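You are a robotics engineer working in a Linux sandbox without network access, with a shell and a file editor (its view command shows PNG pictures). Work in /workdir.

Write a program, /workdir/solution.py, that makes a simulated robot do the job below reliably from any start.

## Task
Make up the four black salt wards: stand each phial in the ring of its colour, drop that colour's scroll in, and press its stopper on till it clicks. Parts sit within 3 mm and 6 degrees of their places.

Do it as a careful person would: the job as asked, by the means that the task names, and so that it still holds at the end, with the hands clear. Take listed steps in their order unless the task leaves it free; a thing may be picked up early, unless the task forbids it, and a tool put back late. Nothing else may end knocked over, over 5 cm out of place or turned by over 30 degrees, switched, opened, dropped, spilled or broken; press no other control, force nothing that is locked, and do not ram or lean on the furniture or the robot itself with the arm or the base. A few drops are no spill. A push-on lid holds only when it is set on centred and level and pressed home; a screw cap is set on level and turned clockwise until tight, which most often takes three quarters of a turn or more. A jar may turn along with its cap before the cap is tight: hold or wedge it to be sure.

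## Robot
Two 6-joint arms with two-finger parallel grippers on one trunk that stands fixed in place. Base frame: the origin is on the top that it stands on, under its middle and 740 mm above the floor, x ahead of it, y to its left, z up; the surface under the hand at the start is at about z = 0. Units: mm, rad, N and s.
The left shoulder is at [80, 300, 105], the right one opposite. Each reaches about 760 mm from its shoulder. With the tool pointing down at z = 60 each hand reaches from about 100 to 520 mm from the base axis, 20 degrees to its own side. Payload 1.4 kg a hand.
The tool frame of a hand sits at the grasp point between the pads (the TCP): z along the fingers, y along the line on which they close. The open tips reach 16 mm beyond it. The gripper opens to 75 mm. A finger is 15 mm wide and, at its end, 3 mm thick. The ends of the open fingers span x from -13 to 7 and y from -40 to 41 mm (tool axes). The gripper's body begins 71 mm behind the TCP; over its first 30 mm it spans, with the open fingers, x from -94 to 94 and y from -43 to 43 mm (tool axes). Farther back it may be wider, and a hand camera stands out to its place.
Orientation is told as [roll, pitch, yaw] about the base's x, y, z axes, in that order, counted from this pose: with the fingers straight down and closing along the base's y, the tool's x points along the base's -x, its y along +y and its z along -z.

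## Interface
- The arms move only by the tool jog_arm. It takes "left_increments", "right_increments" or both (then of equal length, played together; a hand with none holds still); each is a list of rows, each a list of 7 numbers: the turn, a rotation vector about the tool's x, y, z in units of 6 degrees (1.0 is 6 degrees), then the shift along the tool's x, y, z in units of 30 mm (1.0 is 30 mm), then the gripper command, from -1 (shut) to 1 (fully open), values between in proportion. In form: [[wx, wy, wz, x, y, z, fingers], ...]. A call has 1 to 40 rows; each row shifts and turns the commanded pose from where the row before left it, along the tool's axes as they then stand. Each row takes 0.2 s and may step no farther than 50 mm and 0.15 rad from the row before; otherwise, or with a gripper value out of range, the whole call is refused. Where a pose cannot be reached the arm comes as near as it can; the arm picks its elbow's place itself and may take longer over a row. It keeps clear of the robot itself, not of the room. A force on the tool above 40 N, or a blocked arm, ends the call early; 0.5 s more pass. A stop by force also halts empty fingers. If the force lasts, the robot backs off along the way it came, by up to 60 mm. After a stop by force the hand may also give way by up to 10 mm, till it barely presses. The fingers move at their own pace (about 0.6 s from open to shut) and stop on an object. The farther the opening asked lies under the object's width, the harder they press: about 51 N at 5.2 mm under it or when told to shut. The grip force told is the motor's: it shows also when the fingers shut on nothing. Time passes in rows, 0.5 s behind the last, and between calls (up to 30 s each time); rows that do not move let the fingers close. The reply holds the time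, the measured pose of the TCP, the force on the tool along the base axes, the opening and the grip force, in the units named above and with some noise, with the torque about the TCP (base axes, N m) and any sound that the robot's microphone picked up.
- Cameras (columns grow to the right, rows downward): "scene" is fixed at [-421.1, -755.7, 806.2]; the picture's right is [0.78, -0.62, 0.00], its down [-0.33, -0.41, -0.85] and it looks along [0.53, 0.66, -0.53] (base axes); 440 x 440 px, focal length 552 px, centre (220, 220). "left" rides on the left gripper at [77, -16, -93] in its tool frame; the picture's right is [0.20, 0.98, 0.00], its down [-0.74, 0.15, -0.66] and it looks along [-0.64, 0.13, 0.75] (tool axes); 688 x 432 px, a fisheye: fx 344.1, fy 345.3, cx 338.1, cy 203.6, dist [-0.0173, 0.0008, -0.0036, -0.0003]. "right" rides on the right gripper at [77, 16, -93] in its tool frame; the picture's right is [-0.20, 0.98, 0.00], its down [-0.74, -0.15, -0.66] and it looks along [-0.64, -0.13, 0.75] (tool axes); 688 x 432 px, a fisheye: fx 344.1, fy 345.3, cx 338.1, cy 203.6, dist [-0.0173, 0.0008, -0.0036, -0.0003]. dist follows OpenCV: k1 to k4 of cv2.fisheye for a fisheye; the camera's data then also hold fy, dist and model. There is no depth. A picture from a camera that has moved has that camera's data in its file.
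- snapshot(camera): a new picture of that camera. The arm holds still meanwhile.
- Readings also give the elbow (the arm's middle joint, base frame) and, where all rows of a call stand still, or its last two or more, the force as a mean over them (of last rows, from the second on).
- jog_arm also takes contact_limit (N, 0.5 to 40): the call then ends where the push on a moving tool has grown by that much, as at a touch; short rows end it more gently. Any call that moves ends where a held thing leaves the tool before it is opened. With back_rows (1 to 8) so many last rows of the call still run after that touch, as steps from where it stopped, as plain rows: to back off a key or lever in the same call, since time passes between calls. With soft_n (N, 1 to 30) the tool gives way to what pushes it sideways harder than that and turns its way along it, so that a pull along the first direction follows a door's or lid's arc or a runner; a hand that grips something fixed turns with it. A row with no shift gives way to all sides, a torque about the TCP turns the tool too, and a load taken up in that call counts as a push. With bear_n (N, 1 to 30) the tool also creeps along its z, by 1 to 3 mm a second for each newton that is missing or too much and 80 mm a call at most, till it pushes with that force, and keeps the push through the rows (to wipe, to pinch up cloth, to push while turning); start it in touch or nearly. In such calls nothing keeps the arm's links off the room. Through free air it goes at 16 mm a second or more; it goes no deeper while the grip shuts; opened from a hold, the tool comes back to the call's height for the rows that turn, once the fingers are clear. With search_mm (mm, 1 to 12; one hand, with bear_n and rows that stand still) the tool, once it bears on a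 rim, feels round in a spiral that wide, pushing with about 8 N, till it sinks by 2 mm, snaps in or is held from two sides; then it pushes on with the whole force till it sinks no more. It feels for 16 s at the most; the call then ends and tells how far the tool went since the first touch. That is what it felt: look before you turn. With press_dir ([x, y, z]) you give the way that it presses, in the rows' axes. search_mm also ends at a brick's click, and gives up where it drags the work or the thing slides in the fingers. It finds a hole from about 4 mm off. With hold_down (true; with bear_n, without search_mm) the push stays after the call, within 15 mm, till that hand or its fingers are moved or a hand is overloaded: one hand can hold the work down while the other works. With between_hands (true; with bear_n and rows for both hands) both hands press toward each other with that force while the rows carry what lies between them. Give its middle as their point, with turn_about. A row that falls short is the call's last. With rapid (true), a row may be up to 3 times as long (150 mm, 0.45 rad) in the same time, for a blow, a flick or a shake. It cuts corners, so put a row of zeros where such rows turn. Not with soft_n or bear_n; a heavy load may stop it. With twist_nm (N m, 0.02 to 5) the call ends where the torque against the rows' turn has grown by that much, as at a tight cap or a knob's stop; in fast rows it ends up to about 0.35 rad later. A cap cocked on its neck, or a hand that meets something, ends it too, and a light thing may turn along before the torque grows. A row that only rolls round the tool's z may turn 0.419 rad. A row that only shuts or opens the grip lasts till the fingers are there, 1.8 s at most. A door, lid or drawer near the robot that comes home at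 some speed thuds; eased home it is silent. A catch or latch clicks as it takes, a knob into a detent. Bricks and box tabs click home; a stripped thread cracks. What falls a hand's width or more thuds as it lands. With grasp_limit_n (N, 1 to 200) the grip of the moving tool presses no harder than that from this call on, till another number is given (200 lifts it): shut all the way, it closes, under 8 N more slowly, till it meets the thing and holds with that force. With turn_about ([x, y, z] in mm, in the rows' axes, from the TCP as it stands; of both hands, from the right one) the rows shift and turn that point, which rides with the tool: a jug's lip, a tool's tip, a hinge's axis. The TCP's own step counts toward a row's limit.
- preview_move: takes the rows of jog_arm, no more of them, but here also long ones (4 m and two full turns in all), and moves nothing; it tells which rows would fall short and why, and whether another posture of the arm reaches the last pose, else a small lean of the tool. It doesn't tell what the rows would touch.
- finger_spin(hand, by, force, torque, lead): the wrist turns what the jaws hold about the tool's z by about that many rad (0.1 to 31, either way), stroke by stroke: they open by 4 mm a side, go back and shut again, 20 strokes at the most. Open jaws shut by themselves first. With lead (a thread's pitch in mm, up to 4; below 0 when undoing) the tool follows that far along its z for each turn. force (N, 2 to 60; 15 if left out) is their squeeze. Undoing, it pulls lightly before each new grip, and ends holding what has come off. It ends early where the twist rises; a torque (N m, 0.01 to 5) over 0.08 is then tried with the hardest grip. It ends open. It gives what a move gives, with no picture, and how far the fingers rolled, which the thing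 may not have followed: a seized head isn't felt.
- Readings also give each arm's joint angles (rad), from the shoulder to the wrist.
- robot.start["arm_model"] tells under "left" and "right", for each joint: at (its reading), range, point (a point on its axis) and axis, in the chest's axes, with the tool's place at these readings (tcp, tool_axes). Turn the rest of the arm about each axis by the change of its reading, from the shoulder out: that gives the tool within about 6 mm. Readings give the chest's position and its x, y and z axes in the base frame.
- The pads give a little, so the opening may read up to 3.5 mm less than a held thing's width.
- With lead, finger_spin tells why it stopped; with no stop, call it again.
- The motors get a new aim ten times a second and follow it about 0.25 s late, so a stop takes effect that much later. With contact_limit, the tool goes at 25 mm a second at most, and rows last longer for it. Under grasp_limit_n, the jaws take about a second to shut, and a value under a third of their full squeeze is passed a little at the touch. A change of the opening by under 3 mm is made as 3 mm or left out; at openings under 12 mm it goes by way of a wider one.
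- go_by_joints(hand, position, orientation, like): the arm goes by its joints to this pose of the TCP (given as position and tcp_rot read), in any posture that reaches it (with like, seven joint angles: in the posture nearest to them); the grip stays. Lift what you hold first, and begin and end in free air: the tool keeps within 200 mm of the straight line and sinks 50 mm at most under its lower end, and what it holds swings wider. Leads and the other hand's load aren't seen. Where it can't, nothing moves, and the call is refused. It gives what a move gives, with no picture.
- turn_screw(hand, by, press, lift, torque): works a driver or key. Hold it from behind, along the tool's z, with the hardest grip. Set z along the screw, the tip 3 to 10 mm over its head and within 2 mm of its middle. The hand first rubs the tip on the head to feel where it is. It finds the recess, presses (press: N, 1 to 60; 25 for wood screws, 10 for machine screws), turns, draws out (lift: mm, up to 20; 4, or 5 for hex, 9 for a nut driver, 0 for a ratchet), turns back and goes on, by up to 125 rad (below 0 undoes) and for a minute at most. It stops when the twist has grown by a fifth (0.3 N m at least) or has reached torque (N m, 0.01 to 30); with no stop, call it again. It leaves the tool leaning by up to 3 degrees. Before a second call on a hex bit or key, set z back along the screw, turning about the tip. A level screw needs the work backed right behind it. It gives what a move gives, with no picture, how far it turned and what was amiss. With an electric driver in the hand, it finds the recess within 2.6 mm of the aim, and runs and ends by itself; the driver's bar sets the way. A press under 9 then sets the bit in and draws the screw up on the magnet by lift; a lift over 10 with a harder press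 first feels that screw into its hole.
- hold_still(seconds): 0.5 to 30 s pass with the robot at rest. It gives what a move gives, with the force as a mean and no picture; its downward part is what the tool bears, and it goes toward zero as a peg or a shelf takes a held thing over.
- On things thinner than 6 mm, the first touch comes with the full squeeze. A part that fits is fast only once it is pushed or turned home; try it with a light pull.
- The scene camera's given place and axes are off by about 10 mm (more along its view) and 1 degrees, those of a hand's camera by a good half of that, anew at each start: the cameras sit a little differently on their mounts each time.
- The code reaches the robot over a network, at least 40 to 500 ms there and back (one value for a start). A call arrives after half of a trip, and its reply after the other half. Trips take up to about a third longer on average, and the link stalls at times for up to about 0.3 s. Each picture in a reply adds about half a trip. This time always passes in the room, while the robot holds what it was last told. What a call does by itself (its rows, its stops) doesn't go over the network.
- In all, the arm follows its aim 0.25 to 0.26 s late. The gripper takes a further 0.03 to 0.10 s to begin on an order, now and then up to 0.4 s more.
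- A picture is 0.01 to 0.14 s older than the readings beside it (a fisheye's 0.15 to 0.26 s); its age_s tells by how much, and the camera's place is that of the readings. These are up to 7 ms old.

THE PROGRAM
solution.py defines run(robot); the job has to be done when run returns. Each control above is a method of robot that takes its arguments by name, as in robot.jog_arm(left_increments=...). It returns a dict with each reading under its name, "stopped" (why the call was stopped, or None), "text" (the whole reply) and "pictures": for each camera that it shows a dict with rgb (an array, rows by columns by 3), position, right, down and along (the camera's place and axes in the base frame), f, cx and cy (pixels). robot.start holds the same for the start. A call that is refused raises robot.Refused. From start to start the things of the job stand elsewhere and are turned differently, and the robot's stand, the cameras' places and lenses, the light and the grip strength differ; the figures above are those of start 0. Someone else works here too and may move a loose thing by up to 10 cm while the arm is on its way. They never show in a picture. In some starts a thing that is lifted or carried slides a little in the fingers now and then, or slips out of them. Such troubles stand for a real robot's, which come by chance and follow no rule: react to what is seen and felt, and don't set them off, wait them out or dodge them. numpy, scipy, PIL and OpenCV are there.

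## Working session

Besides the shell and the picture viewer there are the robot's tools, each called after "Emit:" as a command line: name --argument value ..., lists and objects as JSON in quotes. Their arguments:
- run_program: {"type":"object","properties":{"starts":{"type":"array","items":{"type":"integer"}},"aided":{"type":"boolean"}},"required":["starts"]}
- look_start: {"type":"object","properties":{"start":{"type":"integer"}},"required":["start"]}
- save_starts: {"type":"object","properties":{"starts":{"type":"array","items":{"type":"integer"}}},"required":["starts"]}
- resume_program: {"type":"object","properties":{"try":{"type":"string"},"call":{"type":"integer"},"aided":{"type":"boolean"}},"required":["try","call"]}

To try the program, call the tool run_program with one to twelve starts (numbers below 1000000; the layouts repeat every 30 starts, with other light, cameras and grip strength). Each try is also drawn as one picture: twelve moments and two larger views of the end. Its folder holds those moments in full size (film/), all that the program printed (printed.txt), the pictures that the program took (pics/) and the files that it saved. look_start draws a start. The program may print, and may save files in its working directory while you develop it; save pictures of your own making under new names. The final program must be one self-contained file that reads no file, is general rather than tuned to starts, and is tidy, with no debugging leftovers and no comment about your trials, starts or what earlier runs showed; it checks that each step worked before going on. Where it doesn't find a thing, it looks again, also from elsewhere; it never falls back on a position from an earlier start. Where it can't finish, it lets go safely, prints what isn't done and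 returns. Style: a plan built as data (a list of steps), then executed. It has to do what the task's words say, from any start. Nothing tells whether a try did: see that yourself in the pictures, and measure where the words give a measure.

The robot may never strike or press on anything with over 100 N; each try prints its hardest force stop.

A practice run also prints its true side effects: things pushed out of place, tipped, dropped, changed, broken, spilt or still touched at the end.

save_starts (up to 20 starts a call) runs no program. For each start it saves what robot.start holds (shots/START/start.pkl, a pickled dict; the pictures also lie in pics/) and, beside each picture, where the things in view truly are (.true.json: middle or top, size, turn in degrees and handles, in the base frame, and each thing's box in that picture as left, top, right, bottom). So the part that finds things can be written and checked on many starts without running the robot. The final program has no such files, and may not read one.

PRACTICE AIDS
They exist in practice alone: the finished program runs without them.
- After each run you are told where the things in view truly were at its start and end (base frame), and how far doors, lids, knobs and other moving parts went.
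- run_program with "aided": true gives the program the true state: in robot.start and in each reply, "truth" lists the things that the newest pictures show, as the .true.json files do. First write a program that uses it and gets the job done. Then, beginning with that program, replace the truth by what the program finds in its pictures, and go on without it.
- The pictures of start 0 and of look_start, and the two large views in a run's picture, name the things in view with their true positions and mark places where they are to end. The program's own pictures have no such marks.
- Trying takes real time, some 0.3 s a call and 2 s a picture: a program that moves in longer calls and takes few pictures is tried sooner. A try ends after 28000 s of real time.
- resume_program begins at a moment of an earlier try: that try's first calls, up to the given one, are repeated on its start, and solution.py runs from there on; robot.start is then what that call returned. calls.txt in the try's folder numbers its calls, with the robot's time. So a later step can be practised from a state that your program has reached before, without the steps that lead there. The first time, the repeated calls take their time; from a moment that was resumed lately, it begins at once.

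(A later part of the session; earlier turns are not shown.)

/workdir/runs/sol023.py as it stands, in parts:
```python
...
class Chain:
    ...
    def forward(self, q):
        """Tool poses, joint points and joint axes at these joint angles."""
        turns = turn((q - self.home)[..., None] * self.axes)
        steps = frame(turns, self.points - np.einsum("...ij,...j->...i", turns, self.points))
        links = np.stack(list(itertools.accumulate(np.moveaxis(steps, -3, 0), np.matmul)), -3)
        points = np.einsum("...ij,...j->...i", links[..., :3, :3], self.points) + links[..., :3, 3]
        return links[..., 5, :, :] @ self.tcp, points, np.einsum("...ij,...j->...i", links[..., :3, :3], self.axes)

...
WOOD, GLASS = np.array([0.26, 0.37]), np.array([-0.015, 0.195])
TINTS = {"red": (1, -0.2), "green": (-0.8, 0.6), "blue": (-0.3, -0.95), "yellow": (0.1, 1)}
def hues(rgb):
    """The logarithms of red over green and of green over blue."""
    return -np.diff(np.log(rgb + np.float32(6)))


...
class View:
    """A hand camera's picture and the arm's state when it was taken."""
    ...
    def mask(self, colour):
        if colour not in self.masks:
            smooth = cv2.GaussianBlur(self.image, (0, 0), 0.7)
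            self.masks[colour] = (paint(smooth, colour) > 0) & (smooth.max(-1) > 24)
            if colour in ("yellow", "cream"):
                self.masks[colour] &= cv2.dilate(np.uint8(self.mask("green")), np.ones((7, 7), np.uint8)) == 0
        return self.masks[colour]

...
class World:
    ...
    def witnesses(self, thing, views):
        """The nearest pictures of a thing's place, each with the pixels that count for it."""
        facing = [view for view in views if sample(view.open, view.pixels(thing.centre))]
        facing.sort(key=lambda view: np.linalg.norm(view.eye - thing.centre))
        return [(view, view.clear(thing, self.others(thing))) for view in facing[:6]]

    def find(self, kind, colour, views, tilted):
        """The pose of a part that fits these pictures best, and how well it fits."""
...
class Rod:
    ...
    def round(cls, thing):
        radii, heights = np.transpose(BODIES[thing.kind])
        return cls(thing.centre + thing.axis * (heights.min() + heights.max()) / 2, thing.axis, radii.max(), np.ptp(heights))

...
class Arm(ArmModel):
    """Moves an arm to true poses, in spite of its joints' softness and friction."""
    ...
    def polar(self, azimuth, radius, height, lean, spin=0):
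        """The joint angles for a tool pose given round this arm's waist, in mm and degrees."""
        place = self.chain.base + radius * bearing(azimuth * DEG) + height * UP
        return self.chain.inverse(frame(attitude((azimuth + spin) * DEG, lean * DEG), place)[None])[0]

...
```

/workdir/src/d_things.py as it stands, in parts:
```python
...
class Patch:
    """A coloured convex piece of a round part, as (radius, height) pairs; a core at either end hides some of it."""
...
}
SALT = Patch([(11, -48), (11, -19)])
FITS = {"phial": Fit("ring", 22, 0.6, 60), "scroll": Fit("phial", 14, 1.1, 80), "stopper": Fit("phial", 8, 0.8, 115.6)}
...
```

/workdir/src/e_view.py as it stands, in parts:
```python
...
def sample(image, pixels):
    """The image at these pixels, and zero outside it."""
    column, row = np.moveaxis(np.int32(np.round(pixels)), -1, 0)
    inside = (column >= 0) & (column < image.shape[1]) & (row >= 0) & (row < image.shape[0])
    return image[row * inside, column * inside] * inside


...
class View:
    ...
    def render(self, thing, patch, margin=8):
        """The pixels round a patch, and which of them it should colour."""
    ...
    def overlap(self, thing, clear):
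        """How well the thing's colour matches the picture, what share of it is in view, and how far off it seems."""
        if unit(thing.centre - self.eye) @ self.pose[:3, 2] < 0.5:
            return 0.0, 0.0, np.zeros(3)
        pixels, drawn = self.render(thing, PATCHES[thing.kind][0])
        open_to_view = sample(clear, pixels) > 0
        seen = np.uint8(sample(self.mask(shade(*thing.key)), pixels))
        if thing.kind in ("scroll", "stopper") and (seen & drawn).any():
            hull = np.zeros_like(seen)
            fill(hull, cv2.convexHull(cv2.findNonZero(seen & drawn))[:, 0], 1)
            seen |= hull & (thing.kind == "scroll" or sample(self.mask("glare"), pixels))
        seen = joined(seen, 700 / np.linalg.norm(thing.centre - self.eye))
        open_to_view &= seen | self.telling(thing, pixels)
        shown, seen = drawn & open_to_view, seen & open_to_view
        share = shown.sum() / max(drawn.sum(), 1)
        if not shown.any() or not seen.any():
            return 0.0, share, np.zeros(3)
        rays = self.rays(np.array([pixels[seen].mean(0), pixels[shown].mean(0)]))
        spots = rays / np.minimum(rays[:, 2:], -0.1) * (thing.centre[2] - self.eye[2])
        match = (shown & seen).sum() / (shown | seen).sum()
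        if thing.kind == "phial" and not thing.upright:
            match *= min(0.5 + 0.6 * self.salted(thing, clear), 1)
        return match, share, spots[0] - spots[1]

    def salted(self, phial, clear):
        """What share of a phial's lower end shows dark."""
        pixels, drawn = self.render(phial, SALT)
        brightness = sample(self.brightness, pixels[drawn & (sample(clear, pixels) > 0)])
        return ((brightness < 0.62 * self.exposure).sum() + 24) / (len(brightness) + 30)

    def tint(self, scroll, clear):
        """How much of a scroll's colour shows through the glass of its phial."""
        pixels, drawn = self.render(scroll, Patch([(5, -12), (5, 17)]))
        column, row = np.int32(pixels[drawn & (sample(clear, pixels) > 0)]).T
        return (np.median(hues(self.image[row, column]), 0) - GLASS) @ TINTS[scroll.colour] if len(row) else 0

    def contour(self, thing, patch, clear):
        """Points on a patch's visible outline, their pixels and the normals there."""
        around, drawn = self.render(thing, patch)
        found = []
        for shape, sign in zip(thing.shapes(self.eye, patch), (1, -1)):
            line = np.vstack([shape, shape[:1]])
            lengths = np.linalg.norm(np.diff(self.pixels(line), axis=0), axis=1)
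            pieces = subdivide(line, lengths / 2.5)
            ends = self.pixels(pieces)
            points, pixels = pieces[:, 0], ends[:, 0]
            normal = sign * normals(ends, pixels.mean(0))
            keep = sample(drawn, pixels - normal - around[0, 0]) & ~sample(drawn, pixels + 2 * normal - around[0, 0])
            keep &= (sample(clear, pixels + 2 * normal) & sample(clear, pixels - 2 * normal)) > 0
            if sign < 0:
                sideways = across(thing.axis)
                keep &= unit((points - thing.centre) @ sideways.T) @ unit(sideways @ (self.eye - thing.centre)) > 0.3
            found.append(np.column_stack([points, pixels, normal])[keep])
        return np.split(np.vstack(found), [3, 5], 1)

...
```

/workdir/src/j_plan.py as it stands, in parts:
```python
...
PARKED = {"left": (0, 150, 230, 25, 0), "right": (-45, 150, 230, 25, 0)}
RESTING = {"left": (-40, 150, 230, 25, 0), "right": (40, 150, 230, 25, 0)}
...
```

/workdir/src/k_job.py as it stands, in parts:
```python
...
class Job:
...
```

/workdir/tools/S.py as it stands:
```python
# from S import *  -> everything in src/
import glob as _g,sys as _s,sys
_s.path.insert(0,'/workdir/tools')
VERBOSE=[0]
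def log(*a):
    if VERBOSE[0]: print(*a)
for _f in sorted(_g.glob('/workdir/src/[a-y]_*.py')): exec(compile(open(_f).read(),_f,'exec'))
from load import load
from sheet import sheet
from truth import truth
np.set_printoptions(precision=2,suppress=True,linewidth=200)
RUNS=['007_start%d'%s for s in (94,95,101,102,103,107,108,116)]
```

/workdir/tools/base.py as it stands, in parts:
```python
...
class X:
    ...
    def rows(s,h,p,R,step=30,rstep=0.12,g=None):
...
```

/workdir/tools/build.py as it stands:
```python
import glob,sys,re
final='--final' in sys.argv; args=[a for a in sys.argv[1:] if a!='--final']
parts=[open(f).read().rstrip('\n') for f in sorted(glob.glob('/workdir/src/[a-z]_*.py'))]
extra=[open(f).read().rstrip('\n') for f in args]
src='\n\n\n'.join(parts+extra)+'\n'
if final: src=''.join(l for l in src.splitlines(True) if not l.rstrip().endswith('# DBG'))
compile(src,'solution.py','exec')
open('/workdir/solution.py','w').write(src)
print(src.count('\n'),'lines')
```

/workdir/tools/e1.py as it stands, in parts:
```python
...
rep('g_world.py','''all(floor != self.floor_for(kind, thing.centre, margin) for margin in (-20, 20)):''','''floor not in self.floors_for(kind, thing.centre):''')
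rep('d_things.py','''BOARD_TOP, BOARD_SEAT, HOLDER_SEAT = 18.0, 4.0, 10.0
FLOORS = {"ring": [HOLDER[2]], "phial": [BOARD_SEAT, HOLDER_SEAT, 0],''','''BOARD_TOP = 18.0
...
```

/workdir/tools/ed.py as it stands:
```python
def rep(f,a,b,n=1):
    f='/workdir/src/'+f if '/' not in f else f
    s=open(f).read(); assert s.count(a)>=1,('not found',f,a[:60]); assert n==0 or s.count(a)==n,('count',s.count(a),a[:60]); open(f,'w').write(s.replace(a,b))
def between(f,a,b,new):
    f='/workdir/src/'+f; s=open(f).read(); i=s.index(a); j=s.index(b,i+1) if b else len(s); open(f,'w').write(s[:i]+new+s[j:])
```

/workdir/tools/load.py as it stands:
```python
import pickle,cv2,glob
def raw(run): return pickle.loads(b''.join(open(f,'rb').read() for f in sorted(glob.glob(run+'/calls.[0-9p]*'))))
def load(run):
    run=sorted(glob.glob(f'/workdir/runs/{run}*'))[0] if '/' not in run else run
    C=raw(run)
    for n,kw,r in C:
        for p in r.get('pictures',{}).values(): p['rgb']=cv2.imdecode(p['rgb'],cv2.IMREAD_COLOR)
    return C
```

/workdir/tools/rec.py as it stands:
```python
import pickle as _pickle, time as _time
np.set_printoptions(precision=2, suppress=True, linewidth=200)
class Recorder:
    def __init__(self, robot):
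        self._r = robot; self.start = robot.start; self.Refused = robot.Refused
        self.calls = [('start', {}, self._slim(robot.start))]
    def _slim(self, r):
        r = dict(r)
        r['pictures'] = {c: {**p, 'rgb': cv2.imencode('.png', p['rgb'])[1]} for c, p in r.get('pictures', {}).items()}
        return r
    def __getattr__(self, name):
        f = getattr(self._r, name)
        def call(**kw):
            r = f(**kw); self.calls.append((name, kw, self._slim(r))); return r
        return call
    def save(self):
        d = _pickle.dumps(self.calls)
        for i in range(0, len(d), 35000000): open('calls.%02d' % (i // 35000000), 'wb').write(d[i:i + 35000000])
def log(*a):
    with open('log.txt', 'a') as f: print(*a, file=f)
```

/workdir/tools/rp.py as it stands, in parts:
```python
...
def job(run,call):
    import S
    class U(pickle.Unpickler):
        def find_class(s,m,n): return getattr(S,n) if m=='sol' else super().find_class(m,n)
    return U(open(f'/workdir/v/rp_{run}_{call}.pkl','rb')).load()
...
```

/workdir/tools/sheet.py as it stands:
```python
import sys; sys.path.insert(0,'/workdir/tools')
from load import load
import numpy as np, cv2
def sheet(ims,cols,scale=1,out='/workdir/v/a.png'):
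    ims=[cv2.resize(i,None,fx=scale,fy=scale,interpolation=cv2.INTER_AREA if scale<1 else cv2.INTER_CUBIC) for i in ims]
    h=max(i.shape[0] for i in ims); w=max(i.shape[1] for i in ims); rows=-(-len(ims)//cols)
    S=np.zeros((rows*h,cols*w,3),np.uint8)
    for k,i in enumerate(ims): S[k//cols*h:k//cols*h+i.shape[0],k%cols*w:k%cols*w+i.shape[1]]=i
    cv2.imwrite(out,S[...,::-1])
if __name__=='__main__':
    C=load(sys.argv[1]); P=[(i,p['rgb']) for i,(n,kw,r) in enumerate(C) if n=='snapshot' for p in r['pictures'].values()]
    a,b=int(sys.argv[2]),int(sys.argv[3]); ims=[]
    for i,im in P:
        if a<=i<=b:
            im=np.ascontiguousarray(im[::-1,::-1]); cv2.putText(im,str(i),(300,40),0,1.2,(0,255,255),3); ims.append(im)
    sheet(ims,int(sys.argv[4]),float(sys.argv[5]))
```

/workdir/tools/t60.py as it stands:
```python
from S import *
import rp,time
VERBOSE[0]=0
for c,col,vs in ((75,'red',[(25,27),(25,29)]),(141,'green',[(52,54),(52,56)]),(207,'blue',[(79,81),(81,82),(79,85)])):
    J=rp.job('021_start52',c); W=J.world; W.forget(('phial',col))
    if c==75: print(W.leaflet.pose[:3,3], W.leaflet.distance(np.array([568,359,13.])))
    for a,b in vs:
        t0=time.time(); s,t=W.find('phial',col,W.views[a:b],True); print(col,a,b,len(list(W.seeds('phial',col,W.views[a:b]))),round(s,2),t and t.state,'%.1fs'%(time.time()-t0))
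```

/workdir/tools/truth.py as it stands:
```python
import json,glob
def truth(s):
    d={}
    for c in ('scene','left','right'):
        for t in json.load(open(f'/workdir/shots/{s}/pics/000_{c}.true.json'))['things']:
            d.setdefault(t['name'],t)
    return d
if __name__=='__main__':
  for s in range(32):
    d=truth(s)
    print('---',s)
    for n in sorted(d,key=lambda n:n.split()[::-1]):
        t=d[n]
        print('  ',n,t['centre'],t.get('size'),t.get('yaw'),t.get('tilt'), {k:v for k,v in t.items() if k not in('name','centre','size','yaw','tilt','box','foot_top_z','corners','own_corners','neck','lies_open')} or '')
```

```bash
cd /workdir/tools && cat > mk.py <<'E'
# mk.py RUN COLOUR VIEW.. : picture beside its colour mask
from S import *
import os
C=load(sys.argv[1]); S_=[r for n,kw,r in C if n=='snapshot']; rows=[]
class R: start=C[0][2]
for n in map(int,sys.argv[3:]):
    (h,p),=S_[n]['pictures'].items(); v=View(p,Arm(R,h)); im=v.image.copy(); im[v.mask(sys.argv[2])]=(255,0,255); rows.append(np.hstack([v.image,im]))
os.system('rm -f ../v/a.png'); cv2.imwrite('../v/a.png',np.vstack(rows)[...,::-1])
E
python3 mk.py 023_start84 yellow 110 123; sed -n 1,30p ../src/c_camera.py
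```

```text
# ---------------------------------------------------------------- pictures

# Hues of the wooden table top and of empty glass, and how a scroll behind the glass turns its hue.
WOOD, GLASS = np.array([0.26, 0.37]), np.array([-0.015, 0.195])
TINTS = {"red": (1, -0.2), "green": (-0.8, 0.6), "blue": (-0.3, -0.95), "yellow": (0.1, 1)}


def hues(rgb):
    """The logarithms of red over green and of green over blue."""
    return -np.diff(np.log(rgb + np.float32(6)))


def white_balance(image):
    """A table of levels that takes a camera's colour cast out, judged by its picture of the table top."""
    pixels = cv2.GaussianBlur(image, (0, 0), 2).reshape(-1, 3)
    casts = hues(pixels[(pixels.max(1) > 100) & (pixels.max(1) < 235)]) - WOOD
    casts = np.vstack([casts[abs(casts).max(1) < 0.28], np.zeros((2000, 2))])
    redder, yellower = np.clip(np.median(casts[casts[:, 0] >= np.median(casts[:, 0])], 0), -0.15, 0.15)
    levels = np.arange(256.0)[None, :, None]
    gains = np.exp(np.array([-redder, 0, yellower]) * (1 - (levels / 255) ** 6))
    return np.uint8(np.clip((levels + 6) * gains - 5.5, 0, 255))


def paint(rgb, colour):
    """A score that is above zero where the pixels have this colour."""
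    level = np.log(rgb + np.float32(6))
    a, b = np.moveaxis(-np.diff(level), -1, 0)
    bleached = np.clip(0.5 * (level[..., 1] - 5.2), 0, 0.15)
    if colour == "red":
        return np.minimum(a - 0.7 * b - 0.3, 3 * (b + 0.12))
```

View /workdir/v/a.png

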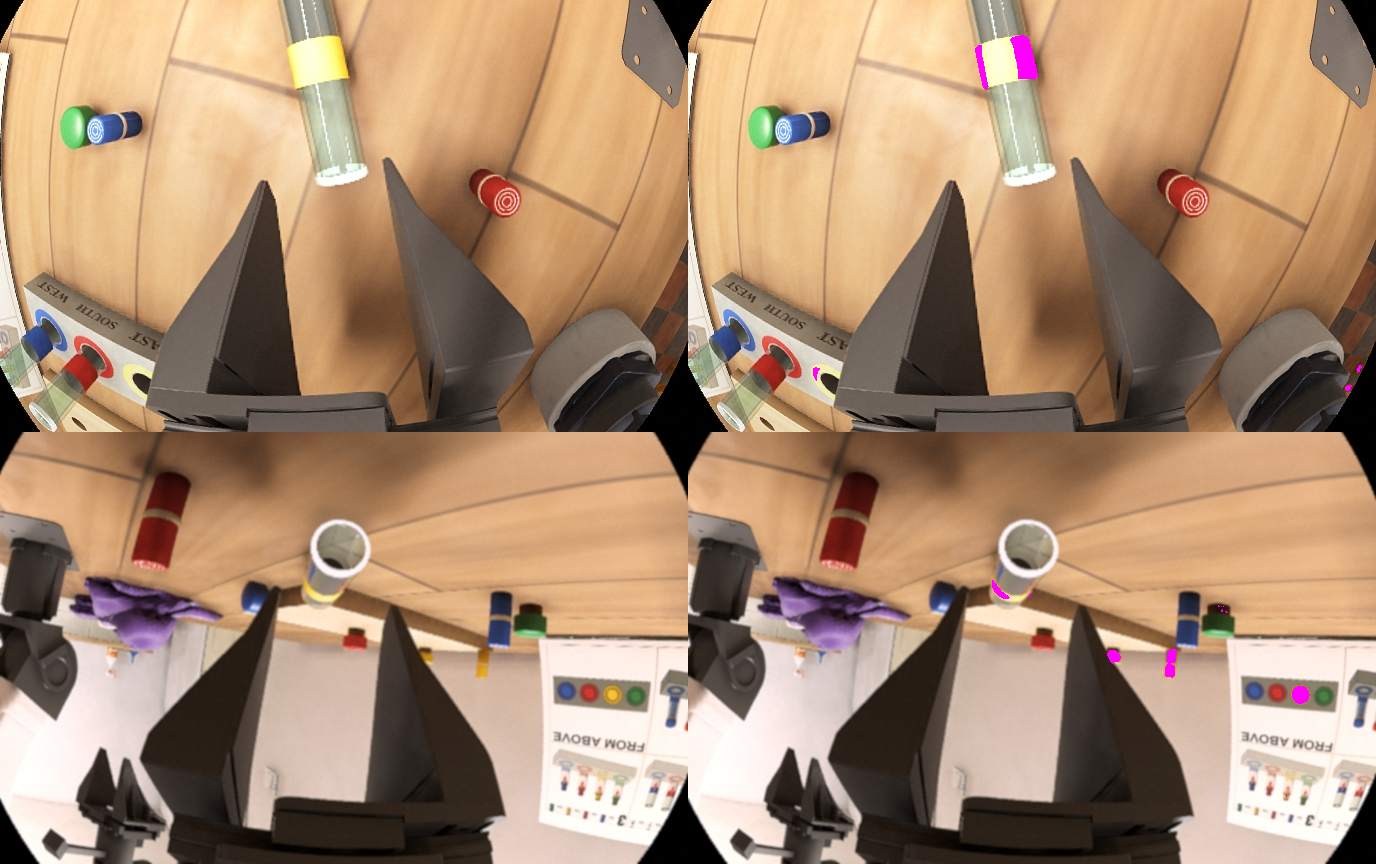

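```bash
cd /workdir/tools && export OMP_NUM_THREADS=1 && python3 - <<'E'
from ed import *
rep('d_things.py','SALT = Patch([(11, -48), (11, -19)])','SALT, NECK = Patch([(11, -48), (11, -19)]), Patch([(11, 12), (11, 42)])')
between('e_view.py','    def salted','    def tint','''    def within(self, thing, patch, clear):
        """The colours of the clear pixels of a patch."""
        pixels, drawn = self.render(thing, patch)
        column, row = np.int32(pixels[drawn & (sample(clear, pixels) > 0)]).T
        return self.image[row, column]

    def salted(self, phial, clear):
        """What share of a phial's lower end shows darker than its neck."""
        salt, neck = (self.within(phial, patch, clear).max(1) for patch in (SALT, NECK))
        return ((salt < 0.87 * np.median(np.r_[neck, 0.8 * self.exposure])).sum() + 24) / (len(salt) + 30)

''')
between('e_view.py','        pixels, drawn = self.render(scroll','    def contour','''        colours = self.within(scroll, Patch([(5, -12), (5, 17)]), clear)
        return (np.median(hues(colours), 0) - GLASS) @ TINTS[scroll.colour] if len(colours) else 0

''')
rep('e_view.py','''        if thing.kind in ("scroll", "stopper") and (seen & drawn).any():''','''        if (thing.kind in ("scroll", "stopper") or not thing.upright) and (seen & drawn).any():''')
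rep('e_view.py','min(0.5 + 0.6 * self.salted(thing, clear), 1)','min(0.55 + 0.6 * self.salted(thing, clear), 1)')
E
python3 rp.py 023_start84 401 && python3 t60.py && python3 - <<'E'
from S import *
import rp
J=rp.job('023_start84',401); W=J.world; key='phial','yellow'
for a,b in ((106,108),(106,110),(110,111)):
    s,t=W.find(*key,W.views[a:b],True); print(a,b,round(s,2),t and t.state,[round(v.salted(t,c),2) for v,c in W.witnesses(t,W.views[a:b])])
E
```

```text
[607.01 133.17 125.66] 11.476759420256883
red 25 27 2 0.75 [568.69 360.66  12.6    0.98  -0.17   0.  ] 1.1s
red 25 29 2 0.75 [568.69 360.66  12.6    0.98  -0.17   0.  ] 1.0s
green 52 54 2 0.7 [506.29  35.69  32.55   0.91   0.     0.42] 1.2s
green 52 56 2 0.7 [506.29  35.69  32.55   0.91   0.     0.42] 0.8s
blue 79 81 2 0.8 [520.66 184.74  12.6   -0.17   0.98   0.  ] 0.5s
blue 81 82 1 0.74 [521.31 184.51  12.6   -0.17   0.98   0.  ] 0.5s
blue 79 85 6 0.8 [521.88 183.27  12.6    0.     1.     0.  ] 3.5s
106 108 0.77 [ 255.4  -116.7    12.6    -0.5     0.87    0.  ] [np.float64(0.85), np.float64(0.57)]
106 110 0.75 [ 257.07 -117.97   12.6    -0.5     0.87    0.  ] [np.float64(0.68), np.float64(0.78), np.float64(0.85), np.float64(0.59)]
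110 111 0.75 [ 255.84 -116.42   12.6    -0.5     0.87    0.  ] [np.float64(0.74)]
```

```bash
cd /workdir && python3 tools/build.py tools/rec.py && cp solution.py runs/sol024.py && cp -r src runs/src_ctx9b
```

```text
2144 lines
```

Emit:
run_program --starts '[132,133,125,134,139,121,120,144,128,137,138,131]' --aided true

```text
start 132: the program ran to its end; ended at 602 s after 325 calls; force stops 0; side effects: none; picture: runs/024_start132/film.png
truly, at the start (base frame, mm): soapstone holder middle [388.0, -162.0, 16.0], turned 83.0 degrees; green phial middle [374.0, 170.0, 54.0], turned -86.0 degrees; green scroll middle [421.0, -506.0, 36.0], turned -34.0 degrees; yellow phial middle [243.0, 162.0, 54.0], turned -86.0 degrees; yellow scroll middle [439.0, -466.0, 36.0], turned -80.0 degrees; red phial middle [446.0, 84.0, 54.0], turned -86.0 degrees; red scroll middle [206.0, -361.0, 18.0], turned -144.0 degrees; blue phial middle [314.0, 76.0, 54.0], turned -86.0 degrees; blue scroll middle [420.0, -349.0, 18.0], turned 135.0 degrees; green stopper middle [395.0, -570.0, 12.0], turned 78.0 degrees; yellow stopper middle [308.0, -364.0, 12.0], turned -56.0 degrees; red stopper middle [460.0, -556.0, 13.0], turned -3.0 degrees; blue stopper middle [196.0, -558.0, 12.0], turned -84.0 degrees; phial board middle [345.0, 128.0, 9.0], turned -86.0 degrees; stopper board middle [360.0, -459.0, 9.0], turned -90.0 degrees; purple t-shirt middle [190.0, -790.0, 26.0], its own corners (two of the hem, then the upper outer ends) [[102.0, -743.0, 2.0], [218.0, -861.0, 2.0], [237.0, -839.0, 16.0], [168.0, -716.0, 1.0]], the middle of its top edge [297.0, -854.0, 8.0], 20% lying open
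truly, at the end (base frame, mm): soapstone holder middle [388.0, -162.0, 16.0], turned 83.0 degrees; green phial middle [378.0, -242.0, 60.0], turned -158.0 degrees; green scroll middle [378.0, -240.0, 80.0], turned -4.0 degrees; yellow phial middle [386.0, -188.0, 60.0], turned -129.0 degrees; yellow scroll middle [385.0, -187.0, 80.0], turned -39.0 degrees; red phial middle [392.0, -135.0, 60.0], turned -116.0 degrees; red scroll middle [393.0, -134.0, 80.0], turned -156.0 degrees; blue phial middle [398.0, -81.0, 60.0], turned -87.0 degrees; blue scroll middle [399.0, -82.0, 80.0], turned 176.0 degrees; green stopper middle [378.0, -242.0, 113.0], turned 119.0 degrees; yellow stopper middle [386.0, -188.0, 113.0], turned 58.0 degrees; red stopper middle [392.0, -135.0, 113.0], turned 53.0 degrees; blue stopper middle [398.0, -81.0, 113.0], turned 6.0 degrees; phial board middle [345.0, 128.0, 9.0], turned -86.0 degrees; stopper board middle [360.0, -459.0, 9.0], turned -90.0 degrees
setback: the left arm stopped short: stopped in row 9 (left hand): the arm was blocked (forearm on something outside); the commanded pose is now the measured one

start 133: the program ran to its end; ended at 823 s after 343 calls; force stops 0; side effects: none; picture: runs/024_start133/film.png
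truly, at the start (base frame, mm): soapstone holder middle [363.0, -166.0, 16.0], turned -75.0 degrees; green phial middle [386.0, 134.0, 54.0], turned -94.0 degrees; green scroll middle [313.0, -579.0, 18.0], turned 64.0 degrees; yellow phial middle [254.0, 143.0, 54.0], turned -94.0 degrees; yellow scroll middle [426.0, -309.0, 18.0], turned 34.0 degrees; red phial middle [445.0, 40.0, 54.0], turned -94.0 degrees; red scroll middle [215.0, -365.0, 36.0], turned 94.0 degrees; blue phial middle [314.0, 49.0, 54.0], turned -94.0 degrees; blue scroll middle [335.0, -450.0, 36.0], turned 105.0 degrees; green stopper middle [513.0, -387.0, 12.0], turned -53.0 degrees; yellow stopper middle [286.0, -418.0, 30.0], turned 177.0 degrees; red stopper middle [359.0, -501.0, 12.0], turned -11.0 degrees; blue stopper middle [184.0, -563.0, 12.0], turned -93.0 degrees; purple t-shirt middle [190.0, -790.0, 26.0], its own corners (two of the hem, then the upper outer ends) [[102.0, -743.0, 2.0], [218.0, -861.0, 2.0], [237.0, -839.0, 16.0], [168.0, -716.0, 1.0]], the middle of its top edge [297.0, -854.0, 8.0], 20% lying open; phial board middle [351.0, 96.0, 9.0], turned -94.0 degrees; stopper board middle [327.0, -414.0, 9.0], turned -79.0 degrees
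truly, at the end (base frame, mm): soapstone holder middle [363.0, -166.0, 16.0], turned -75.0 degrees; green phial middle [342.0, -88.0, 60.0], turned -125.0 degrees; green scroll middle [341.0, -88.0, 80.0], turned 148.0 degrees; yellow phial middle [356.0, -140.0, 60.0], turned -82.0 degrees; yellow scroll middle [357.0, -140.0, 80.0], turned 58.0 degrees; red phial middle [370.0, -192.0, 60.0], turned -112.0 degrees; red scroll middle [369.0, -191.0, 80.0], turned -176.0 degrees; blue phial middle [384.0, -244.0, 60.0], turned -178.0 degrees; blue scroll middle [383.0, -244.0, 80.0], turned 147.0 degrees; green stopper middle [342.0, -88.0, 113.0], turned 122.0 degrees; yellow stopper middle [356.0, -140.0, 113.0], turned -142.0 degrees; red stopper middle [370.0, -192.0, 113.0], turned 79.0 degrees; blue stopper middle [384.0, -244.0, 113.0], turned -4.0 degrees; phial board middle [351.0, 96.0, 9.0], turned -94.0 degrees; stopper board middle [327.0, -414.0, 9.0], turned -79.0 degrees

start 125: the program ran to its end; ended at 744 s after 376 calls; force stops 0; side effects: none; picture: runs/024_start125/film.png
truly, at the start (base frame, mm): soapstone holder middle [360.0, 72.0, 16.0], turned 50.0 degrees; green phial middle [373.0, 473.0, 54.0], turned -84.0 degrees; green scroll middle [418.0, -275.0, 18.0], turned -179.0 degrees; yellow phial middle [242.0, 459.0, 54.0], turned -84.0 degrees; yellow scroll middle [341.0, -141.0, 36.0], turned 77.0 degrees; red phial middle [448.0, 391.0, 54.0], turned -84.0 degrees; red scroll middle [259.0, -66.0, 36.0], turned 156.0 degrees; blue phial middle [317.0, 377.0, 54.0], turned -84.0 degrees; blue scroll middle [399.0, -192.0, 36.0], turned -84.0 degrees; green stopper middle [509.0, -124.0, 16.0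], turned -101.0 degrees; yellow stopper middle [345.0, -268.0, 12.0], turned -112.0 degrees; red stopper middle [477.0, -271.0, 12.0], turned -54.0 degrees; blue stopper middle [270.0, -201.0, 30.0], turned -99.0 degrees; phial board middle [345.0, 430.0, 9.0], turned -84.0 degrees; stopper board middle [334.0, -146.0, 9.0], turned -94.0 degrees; purple t-shirt middle [190.0, -490.0, 26.0], its own corners (two of the hem, then the upper outer ends) [[102.0, -443.0, 2.0], [218.0, -561.0, 2.0], [237.0, -539.0, 16.0], [168.0, -416.0, 1.0]], the middle of its top edge [297.0, -554.0, 8.0], 20% lying open
truly, at the end (base frame, mm): soapstone holder middle [360.0, 72.0, 16.0], turned 50.0 degrees; green phial middle [309.0, 9.0, 60.0], turned -168.0 degrees; green scroll middle [309.0, 9.0, 80.0], turned -130.0 degrees; yellow phial middle [344.0, 51.0, 60.0], turned -108.0 degrees; yellow scroll middle [343.0, 50.0, 80.0], turned 103.0 degrees; red phial middle [377.0, 92.0, 60.0], turned -127.0 degrees; red scroll middle [376.0, 91.0, 80.0], turned -175.0 degrees; blue phial middle [413.0, 133.0, 60.0], turned -96.0 degrees; blue scroll middle [413.0, 133.0, 80.0], turned -16.0 degrees; green stopper middle [309.0, 9.0, 113.0], turned -48.0 degrees; yellow stopper middle [344.0, 51.0, 113.0], turned -70.0 degrees; red stopper middle [377.0, 92.0, 113.0], turned -7.0 degrees; blue stopper middle [413.0, 133.0, 113.0], turned -74.0 degrees; stopper board middle [334.0, -146.0, 9.0], turned -94.0 degrees; purple t-shirt middle [190.0, -490.0, 26.0], its own corners (two of the hem, then the upper outer ends) [[102.0, -443.0, 2.0], [218.0, -561.0, 2.0], [237.0, -539.0, 16.0], [168.0, -416.0, 1.0]], the middle of its top edge [297.0, -554.0, 8.0], 20% lying open; phial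 board middle [345.0, 430.0, 9.0], turned -84.0 degrees

start 134: the simulator could not run this start; take another

start 139: the program ran to its end; ended at 569 s after 312 calls; force stops 0; side effects: none; picture: runs/024_start139/film.png
truly, at the start (base frame, mm): soapstone holder middle [376.0, -16.0, 16.0], turned -128.0 degrees; green phial middle [377.0, 311.0, 54.0], turned -84.0 degrees; green scroll middle [308.0, -416.0, 18.0], turned -94.0 degrees; yellow phial middle [245.0, 297.0, 54.0], turned -84.0 degrees; yellow scroll middle [477.0, -341.0, 36.0], turned 133.0 degrees; red phial middle [451.0, 228.0, 54.0], turned -84.0 degrees; red scroll middle [227.0, -181.0, 18.0], turned 114.0 degrees; blue phial middle [320.0, 214.0, 54.0], turned -84.0 degrees; blue scroll middle [426.0, -278.0, 36.0], turned -74.0 degrees; green stopper middle [414.0, -210.0, 12.0], turned -46.0 degrees; yellow stopper middle [497.0, -273.0, 30.0], turned 13.0 degrees; red stopper middle [465.0, -435.0, 12.0], turned 5.0 degrees; blue stopper middle [201.0, -418.0, 12.0], turned -66.0 degrees; stopper board middle [360.0, -309.0, 9.0], turned -90.0 degrees; phial board middle [349.0, 268.0, 9.0], turned -84.0 degrees; ward set leaflet middle [617.0, -34.0, 133.0], turned -90.0 degrees
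truly, at the end (base frame, mm): soapstone holder middle [376.0, -16.0, 16.0], turned -128.0 degrees; green phial middle [425.0, 48.0, 60.0], turned -116.0 degrees; green scroll middle [424.0, 47.0, 80.0], turned -29.0 degrees; yellow phial middle [392.0, 5.0, 60.0], turned 138.0 degrees; yellow scroll middle [392.0, 6.0, 80.0], turned 175.0 degrees; red phial middle [360.0, -38.0, 60.0], turned -120.0 degrees; red scroll middle [360.0, -38.0, 80.0], turned 141.0 degrees; blue phial middle [327.0, -81.0, 60.0], turned -157.0 degrees; blue scroll middle [328.0, -80.0, 80.0], turned -32.0 degrees; green stopper middle [425.0, 48.0, 113.0], turned -53.0 degrees; yellow stopper middle [392.0, 5.0, 113.0], turned 43.0 degrees; red stopper middle [360.0, -38.0, 113.0], turned 58.0 degrees; blue stopper middle [327.0, -81.0, 113.0], turned -36.0 degrees; phial board middle [349.0, 268.0, 9.0], turned -84.0 degrees; stopper board middle [360.0, -309.0, 9.0], turned -90.0 degrees

start 121: the program ran to its end; ended at 663 s after 342 calls; force stops 0; side effects: none; picture: runs/024_start121/film.png
truly, at the start (base frame, mm): soapstone holder middle [251.0, 66.0, 16.0], turned 32.0 degrees; green phial middle [340.0, 388.0, 54.0], turned -92.0 degrees; green scroll middle [443.0, -305.0, 36.0], turned 2.0 degrees; yellow phial middle [208.0, 392.0, 54.0], turned -92.0 degrees; yellow scroll middle [413.0, -353.0, 8.0], turned 172.0 degrees; red phial middle [403.0, 296.0, 54.0], turned -92.0 degrees; red scroll middle [290.0, -149.0, 18.0], turned 136.0 degrees; blue phial middle [272.0, 300.0, 54.0], turned -92.0 degrees; blue scroll middle [443.0, -201.0, 36.0], turned 53.0 degrees; green stopper middle [510.0, -147.0, 12.0], turned -119.0 degrees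; yellow stopper middle [486.0, -352.0, 12.0], turned -48.0 degrees; red stopper middle [534.0, -255.0, 30.0], turned 28.0 degrees; blue stopper middle [297.0, -235.0, 30.0], turned -43.0 degrees; stopper board middle [417.0, -253.0, 9.0], turned -98.0 degrees; phial board middle [307.0, 349.0, 9.0], turned -92.0 degrees; ward set leaflet middle [580.0, 86.0, 133.0], turned -90.0 degrees
truly, at the end (base frame, mm): soapstone holder middle [251.0, 66.0, 16.0], turned 32.0 degrees; green phial middle [182.0, 23.0, 60.0], turned -170.0 degrees; green scroll middle [182.0, 22.0, 80.0], turned 69.0 degrees; yellow phial middle [228.0, 52.0, 60.0], turned -62.0 degrees; yellow scroll middle [228.0, 51.0, 80.0], turned -38.0 degrees; red phial middle [274.0, 80.0, 60.0], turned -140.0 degrees; red scroll middle [274.0, 81.0, 80.0], turned 148.0 degrees; blue phial middle [319.0, 109.0, 60.0], turned -103.0 degrees; blue scroll middle [319.0, 108.0, 80.0], turned 100.0 degrees; green stopper middle [182.0, 23.0, 113.0], turned -26.0 degrees; yellow stopper middle [228.0, 52.0, 113.0], turned 113.0 degrees; red stopper middle [274.0, 80.0, 113.0], turned 88.0 degrees; blue stopper middle [319.0, 109.0, 113.0], turned -7.0 degrees; phial board middle [307.0, 349.0, 9.0], turned -92.0 degrees; stopper board middle [417.0, -253.0, 9.0], turned -98.0 degrees; purple t-shirt middle [140.0, -540.0, 26.0], its own corners (two of the hem, then the upper outer ends) [[52.0, -493.0, 2.0], [168.0, -611.0, 2.0], [187.0, -589.0, 16.0], [118.0, -466.0, 1.0]], the middle of its top edge [247.0, -604.0, 8.0], 20% lying open

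start 120: the program ran to its end; ended at 637 s after 337 calls; force stops 0; side effects: none; picture: runs/024_start120/film.png
truly, at the start (base frame, mm): soapstone holder middle [338.0, 138.0, 16.0], turned -5.0 degrees; green phial middle [381.0, 440.0, 54.0], turned -92.0 degrees; green scroll middle [445.0, -171.0, 36.0], turned 102.0 degrees; yellow phial middle [249.0, 444.0, 54.0], turned -92.0 degrees; yellow scroll middle [410.0, -274.0, 18.0], turned 116.0 degrees; red phial middle [444.0, 348.0, 54.0], turned -92.0 degrees; red scroll middle [188.0, -72.0, 18.0], turned 101.0 degrees; blue phial middle [312.0, 352.0, 54.0], turned -92.0 degrees; blue scroll middle [341.0, -46.0, 18.0], turned -17.0 degrees; green stopper middle [519.0, -170.0, 13.0], turned -74.0 degrees; yellow stopper middle [449.0, -113.0, 30.0], turned 59.0 degrees; red stopper middle [342.0, -232.0, 30.0], turned -147.0 degrees; phial board middle [348.0, 401.0, 9.0], turned -92.0 degrees; stopper board middle [360.0, -159.0, 9.0], turned -90.0 degrees; ward set leaflet middle [612.0, 151.0, 133.0], turned -91.0 degrees; purple t-shirt middle [190.0, -490.0, 26.0], its own corners (two of the hem, then the upper outer ends) [[102.0, -443.0, 2.0], [218.0, -561.0, 2.0], [237.0, -539.0, 16.0], [168.0, -416.0, 1.0]], the middle of its top edge [297.0, -554.0, 8.0], 20% lying open
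truly, at the end (base frame, mm): soapstone holder middle [338.0, 138.0, 16.0], turned -5.0 degrees; green phial middle [257.0, 145.0, 60.0], turned -159.0 degrees; green scroll middle [257.0, 145.0, 80.0], turned 179.0 degrees; yellow phial middle [311.0, 141.0, 60.0], turned -159.0 degrees; yellow scroll middle [310.0, 139.0, 80.0], turned -170.0 degrees; red phial middle [365.0, 136.0, 60.0], turned -134.0 degrees; red scroll middle [365.0, 135.0, 80.0], turned 142.0 degrees; blue phial middle [419.0, 131.0, 60.0], turned -128.0 degrees; blue scroll middle [419.0, 132.0, 80.0], turned 5.0 degrees; green stopper middle [257.0, 145.0, 113.0], turned 2.0 degrees; yellow stopper middle [311.0, 141.0, 113.0], turned 77.0 degrees; red stopper middle [365.0, 136.0, 113.0], turned -99.0 degrees; blue stopper middle [419.0, 131.0, 113.0], turned 133.0 degrees; stopper board middle [360.0, -159.0, 9.0], turned -90.0 degrees; phial board middle [348.0, 401.0, 9.0], turned -92.0 degrees; purple t-shirt middle [190.0, -490.0, 26.0], its own corners (two of the hem, then the upper outer ends) [[102.0, -443.0, 2.0], [218.0, -561.0, 2.0], [237.0, -539.0, 16.0], [168.0, -416.0, 1.0]], the middle of its top edge [297.0, -554.0, 8.0], 20% lying open
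setback: the green stopper is not where it seemed

start 144: the simulator could not run this start; take another

start 128: the program ran to its end; ended at 790 s after 347 calls; force stops 0; side effects: none; picture: runs/024_start128/film.png
truly, at the start (base frame, mm): soapstone holder middle [438.0, 117.0, 16.0], turned -77.0 degrees; green phial middle [378.0, 439.0, 54.0], turned -87.0 degrees; green scroll middle [439.0, -133.0, 36.0], turned 63.0 degrees; yellow phial middle [246.0, 432.0, 54.0], turned -87.0 degrees; yellow scroll middle [495.0, -245.0, 18.0], turned 159.0 degrees; red phial middle [449.0, 353.0, 54.0], turned -87.0 degrees; red scroll middle [291.0, -100.0, 36.0], turned -133.0 degrees; blue phial middle [317.0, 346.0, 54.0], turned -87.0 degrees; blue scroll middle [320.0, -43.0, 18.0], turned -95.0 degrees; green stopper middle [419.0, -264.0, 12.0], turned -173.0 degrees; yellow stopper middle [444.0, -38.0, 12.0], turned 124.0 degrees; red stopper middle [449.0, -218.0, 30.0], turned -111.0 degrees; blue stopper middle [177.0, -201.0, 12.0], turned -109.0 degrees; phial board middle [348.0, 398.0, 9.0], turned -87.0 degrees; stopper board middle [360.0, -159.0, 9.0], turned -90.0 degrees; purple t-shirt middle [190.0, -490.0, 26.0], its own corners (two of the hem, then the upper outer ends) [[102.0, -443.0, 2.0], [218.0, -561.0, 2.0], [237.0, -539.0, 16.0], [168.0, -416.0, 1.0]], the middle of its top edge [297.0, -554.0, 8.0], 20% lying open
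truly, at the end (base frame, mm): soapstone holder middle [438.0, 117.0, 16.0], turned -77.0 degrees; green phial middle [419.0, 196.0, 60.0], turned -123.0 degrees; green scroll middle [419.0, 196.0, 80.0], turned 94.0 degrees; yellow phial middle [432.0, 143.0, 60.0], turned -178.0 degrees; yellow scroll middle [432.0, 143.0, 80.0], turned -153.0 degrees; red phial middle [444.0, 91.0, 60.0], turned -123.0 degrees; red scroll middle [443.0, 91.0, 80.0], turned -97.0 degrees; blue phial middle [456.0, 38.0, 60.0], turned -146.0 degrees; blue scroll middle [455.0, 39.0, 80.0], turned -84.0 degrees; green stopper middle [419.0, 196.0, 113.0], turned -144.0 degrees; yellow stopper middle [432.0, 143.0, 113.0], turned 143.0 degrees; red stopper middle [444.0, 91.0, 113.0], turned -76.0 degrees; blue stopper middle [456.0, 38.0, 113.0], turned -78.0 degrees; stopper board middle [360.0, -159.0, 9.0], turned -90.0 degrees; phial board middle [348.0, 398.0, 9.0], turned -87.0 degrees; purple t-shirt middle [190.0, -490.0, 26.0], its own corners (two of the hem, then the upper outer ends) [[102.0, -443.0, 2.0], [218.0, -561.0, 2.0], [237.0, -539.0, 16.0], [168.0, -416.0, 1.0]], the middle of its top edge [297.0, -554.0, 8.0], 20% lying open

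start 137: the simulator could not run this start; take another

start 138: the program ran to its end; ended at 727 s after 339 calls; force stops 0; side effects: none; picture: runs/024_start138/film.png
truly, at the start (base frame, mm): soapstone holder middle [329.0, 61.0, 16.0], turned -26.0 degrees; green phial middle [392.0, 431.0, 54.0], turned -90.0 degrees; green scroll middle [482.0, -265.0, 36.0], turned -116.0 degrees; yellow phial middle [260.0, 431.0, 54.0], turned -90.0 degrees; yellow scroll middle [396.0, -316.0, 8.0], turned -6.0 degrees; red phial middle [458.0, 341.0, 54.0], turned -90.0 degrees; red scroll middle [302.0, -133.0, 36.0], turned -23.0 degrees; blue phial middle [326.0, 341.0, 54.0], turned -90.0 degrees; blue scroll middle [494.0, -200.0, 36.0], turned 135.0 degrees; green stopper middle [557.0, -350.0, 12.0], turned -107.0 degrees; yellow stopper middle [399.0, -113.0, 13.0], turned -12.0 degrees; red stopper middle [452.0, -153.0, 30.0], turned 171.0 degrees; blue stopper middle [195.0, -180.0, 12.0], turned 17.0 degrees; stopper board middle [427.0, -219.0, 9.0], turned -96.0 degrees; phial board middle [360.0, 391.0, 9.0], turned -90.0 degrees; ward set leaflet middle [617.0, 116.0, 133.0], turned -90.0 degrees
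truly, at the end (base frame, mm): soapstone holder middle [329.0, 62.0, 16.0], turned -26.0 degrees; green phial middle [257.0, 98.0, 60.0], turned -162.0 degrees; green scroll middle [258.0, 98.0, 80.0], turned -57.0 degrees; yellow phial middle [305.0, 73.0, 60.0], turned -174.0 degrees; yellow scroll middle [304.0, 72.0, 80.0], turned 87.0 degrees; red phial middle [354.0, 49.0, 60.0], turned -132.0 degrees; red scroll middle [356.0, 50.0, 80.0], turned -2.0 degrees; blue phial middle [402.0, 25.0, 60.0], turned -132.0 degrees; blue scroll middle [403.0, 25.0, 80.0], turned 162.0 degrees; green stopper middle [257.0, 98.0, 113.0], turned 169.0 degrees; yellow stopper middle [305.0, 73.0, 113.0], turned 119.0 degrees; red stopper middle [354.0, 49.0, 113.0], turned -165.0 degrees; blue stopper middle [402.0, 25.0, 113.0], turned 48.0 degrees; phial board middle [360.0, 391.0, 9.0], turned -90.0 degrees; stopper board middle [427.0, -219.0, 9.0], turned -96.0 degrees; purple t-shirt middle [190.0, -490.0, 26.0], its own corners (two of the hem, then the upper outer ends) [[102.0, -443.0, 2.0], [218.0, -561.0, 2.0], [237.0, -539.0, 16.0], [168.0, -416.0, 1.0]], the middle of its top edge [297.0, -554.0, 8.0], 20% lying open
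setback: the yellow stopper is not where it seemed

start 131: the program ran to its end; ended at 743 s after 375 calls; force stops 0; side effects: none; picture: runs/024_start131/film.png
truly, at the start (base frame, mm): soapstone holder middle [341.0, 134.0, 16.0], turned 176.0 degrees; green phial middle [359.0, 423.0, 54.0], turned -84.0 degrees; green scroll middle [314.0, -62.0, 18.0], turned -113.0 degrees; yellow phial middle [228.0, 409.0, 54.0], turned -84.0 degrees; yellow scroll middle [374.0, -166.0, 36.0], turned -2.0 degrees; red phial middle [435.0, 341.0, 54.0], turned -84.0 degrees; red scroll middle [179.0, -53.0, 18.0], turned -52.0 degrees; blue phial middle [303.0, 327.0, 54.0], turned -84.0 degrees; blue scroll middle [501.0, -196.0, 36.0], turned 85.0 degrees; green stopper middle [428.0, -176.0, 30.0], turned 102.0 degrees; yellow stopper middle [333.0, -288.0, 12.0], turned -90.0 degrees; red stopper middle [447.0, -109.0, 30.0], turned -88.0 degrees; blue stopper middle [167.0, -187.0, 12.0], turned -102.0 degrees; phial board middle [332.0, 380.0, 9.0], turned -84.0 degrees; stopper board middle [360.0, -159.0, 9.0], turned -90.0 degrees; ward set leaflet middle [626.0, 129.0, 133.0], turned -89.0 degrees
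truly, at the end (base frame, mm): soapstone holder middle [341.0, 134.0, 16.0], turned 176.0 degrees; green phial middle [422.0, 128.0, 60.0], turned -132.0 degrees; green scroll middle [422.0, 129.0, 80.0], turned -89.0 degrees; yellow phial middle [369.0, 132.0, 60.0], turned -161.0 degrees; yellow scroll middle [369.0, 132.0, 80.0], turned 36.0 degrees; red phial middle [315.0, 136.0, 60.0], turned -114.0 degrees; red scroll middle [313.0, 134.0, 80.0], turned -5.0 degrees; blue phial middle [261.0, 141.0, 60.0], turned -124.0 degrees; blue scroll middle [261.0, 141.0, 80.0], turned 157.0 degrees; green stopper middle [422.0, 128.0, 113.0], turned 138.0 degrees; yellow stopper middle [369.0, 132.0, 113.0], turned -72.0 degrees; red stopper middle [315.0, 136.0, 113.0], turned 58.0 degrees; blue stopper middle [261.0, 141.0, 113.0], turned -67.0 degrees; stopper board middle [360.0, -159.0, 9.0], turned -90.0 degrees; phial board middle [332.0, 380.0, 9.0], turned -84.0 degrees; purple t-shirt middle [190.0, -490.0, 26.0], its own corners (two of the hem, then the upper outer ends) [[102.0, -443.0, 2.0], [218.0, -561.0, 2.0], [237.0, -539.0, 16.0], [168.0, -416.0, 1.0]], the middle of its top edge [297.0, -554.0, 8.0], 20% lying open
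setback: the right arm stopped short: stopped in row 7 (right hand): the held thing left the tool; the commanded pose is now the measured one
```

```bash
cd /workdir; ls runs | grep 024; ls runs/024_start134 2>/dev/null; grep -n -B14 -A22 "SETBACK" runs/024_start132/log.txt | cut -c1-190; df -h /workdir | tail -1; free -m | head -2
```

```text
024_start120
024_start121
024_start125
024_start128
024_start131
024_start132
024_start133
024_start134
024_start137
024_start138
024_start139
024_start144
sol024.py
log.txt
pics
printed.txt
solution.py
364-   route room 28.6 rows 21
365-   view 86 gri:1 rph:2 gph:2 rsc:4 ysc:3 rst:2 gst:2 bst:1 yst:1 [ 0.08 -0.   -0.01 -0.   -0.08 -0.03]
366-   votes blue phial 0.61 0.77 0
367-   votes blue phial 0.76 0.32 0
368-   votes yellow phial 0.65 0.66 0
369-   votes red scroll 0.69 0.63 0.61
370-   votes green scroll 0.33 0.69 0.22
371-   votes green scroll 0.36 0.56 0.23
372-   votes blue scroll 0.48 0.74 0.33
373-   votes blue scroll 0.51 0.39 0.29
374-   votes yellow scroll 0.84 0.71 0.64
375-   route room 41.5 rows 22
376-   route room 8.5 rows 10
377-   TEXT ['the left forearm leant on something, up to 19 N', 'stops so far: 1', 'stopped in row 9 (left hand): the arm was blocked (forearm on something outside); the commanded pose is no
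378:  SETBACK the left arm stopped short: stopped in row 9 (left hand): the arm was blocked (forearm on something outside); the commanded pose is now the measured one
379-   route room 34.0 rows 17
380-LEFT []
/dev/vda        252G  8.1G   74G  10% /
               total        used        free      shared  buff/cache   available
Mem:            3984         294        3736          13         154        3689
```

```bash
cd /workdir && for s in 134 137 144; do echo == $s; wc -l runs/024_start$s/log.txt; tail -3 runs/024_start$s/log.txt | cut -c1-200; cat runs/024_start$s/printed.txt | tail -3; ls runs/024_start$s/pics | wc -l; ls -l --time-style=full-iso runs/024_start$s/pics | sed -n '2p;$p'; done; cd tools; python3 - <<'E'
from S import *
C=load('024_start132')
class R: start=C[0][2]
J=Job(R)
print([a.chain.base for a in J.arms], C[0][2]['left_position'], C[0][2]['left_joint angles'])
for n,kw,r in C[-6:]:
    if n=='jog_arm': print(list(kw),r['left_position'],r['left_elbow'],np.degrees(r['left_joint angles']),r['stopped'])
print(C[-2][2]['text'])
a=J.arms[0]
for p in (PARKED,RESTING): print(a.chain.forward(a.polar(*p['left']))[1].round())
E
```

```text
== 134
245 runs/024_start134/log.txt
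   hop yellow scroll right lean -75 cost 19.7 direct 32.2 to [200.   93.    7.7  -0.5  -0.9  -0. ]
   route room 33.4 rows 12
   view 69 rst:5 rri:2 gst:3 ysc:4 rph:2 [-0.06  0.03  0.02 -0.01 -0.01 -0.09]
146
-rw-r--r-- 1 agent agent    274 1970-01-01 00:00:00.000000000 +0000 000_left.json
-rw-r--r-- 1 agent agent 359618 1970-01-01 00:00:00.000000000 +0000 250_right.png
== 137
201 runs/024_start137/log.txt
   view 52 rst:2 bst:1 [ 0.06  0.01 -0.   -0.04 -0.02 -0.03]
   route room 18.3 rows 31
   load (0, 0, 0) 0.9 0.96 [-0.   0.2  0.1] 1.6
setback: the right arm stopped short: stopped in row 5 (right hand): the held thing left the tool; the commanded pose is now the measured one
114
-rw-r--r-- 1 agent agent    274 1970-01-01 00:00:00.000000000 +0000 000_left.json
-rw-r--r-- 1 agent agent 477199 1970-01-01 00:00:00.000000000 +0000 222_right.png
== 144
294 runs/024_start144/log.txt
  locate ('phial', 'yellow') [257.2  440.07  50.33]
   votes yellow phial 0.02 0.61 0
   route room 78.2 rows 8
setback: no grasp brings the yellow phial to its place
setback: no grasp brings the yellow phial to its place
setback: no grasp brings the yellow phial to its place
174
-rw-r--r-- 1 agent agent    270 1970-01-01 00:00:00.000000000 +0000 000_left.json
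-rw-r--r-- 1 agent agent 372915 1970-01-01 00:00:00.000000000 +0000 246_left.png
[array([ 60.1, 299.8,   0. ]), array([  60.1, -300.2,    0. ])] [396.7, 295.5, 125.5] [0.009, 0.445, 0.0, 1.279, 1.435, 1.562, 0.009]
['right_increments'] [208.4, 301.0, 230.7] [-65.1, 298.0, 324.7] [ -0.92 -33.4    0.   103.19  84.51  89.5    0.  ] None
['right_increments'] [208.4, 301.0, 230.7] [-65.1, 298.0, 324.7] [ -0.92 -33.4    0.   103.19  84.51  89.5    0.  ] None
['left_increments'] [192.5, 229.7, 229.8] [-48.7, 356.2, 327.1] [ 26.99 -32.6    0.   103.02  84.63  88.92  -1.09] stopped in row 9 (left hand): the arm was blocked (forearm on something outside); the commanded pose is now the measured one
['right_increments'] [192.5, 229.7, 229.8] [-48.7, 356.2, 327.1] [ 26.99 -32.6    0.   103.02  84.63  88.98  -1.09] None
t: 598.0
left_position: [192.5, 229.7, 229.8]
left_tcp_rot: [-0.011, -0.437, -0.492]
left_contact_force: [-0.7, -1.0, -0.7]
left_ft_torque: [-0.02, -0.03, 0.0]
left_gripper_width: 43.4
left_grip_force: 0.1
left_joint angles: [0.471, -0.569, 0.0, 1.798, 1.477, 1.552, -0.019]
left_elbow: [-48.7, 356.2, 327.1]
right_position: [166.0, -407.1, 230.8]
right_tcp_rot: [-0.003, -0.438, -0.782]
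right_contact_force: [0.2, -0.1, -0.3]
right_ft_torque: [-0.04, 0.01, 0.01]
right_gripper_width: 45.0
right_grip_force: 0.0
right_joint angles: [-0.785, -0.567, 0.0, 1.792, 1.478, 1.574, -0.003]
right_elbow: [-26.0, -214.1, 328.1]
left joints allow a turn about the tool's z of: [1.745, -1.571]
the left forearm leant on something, up to 19 N
chest position: [0.1, -0.2, 104.9]
chest axes: [[1.0, 0.0, 0.0], [0.0, 1.0, 0.0], [0.0, 0.0, 1.0]]
stops so far: 1
stopped in row 9 (left hand): the arm was blocked (forearm on something outside); the commanded pose is now the measured one
[[ 60. 300.  64.]
 [ 80. 300. 105.]
 [-62. 300. 327.]
 [148. 300. 466.]
 [216. 300. 416.]
 [195. 300. 367.]]
[[ 60. 300.  64.]
 [ 75. 287. 105.]
 [-34. 378. 327.]
 [128. 243. 466.]
 [179. 200. 416.]
 [163. 213. 367.]]
```

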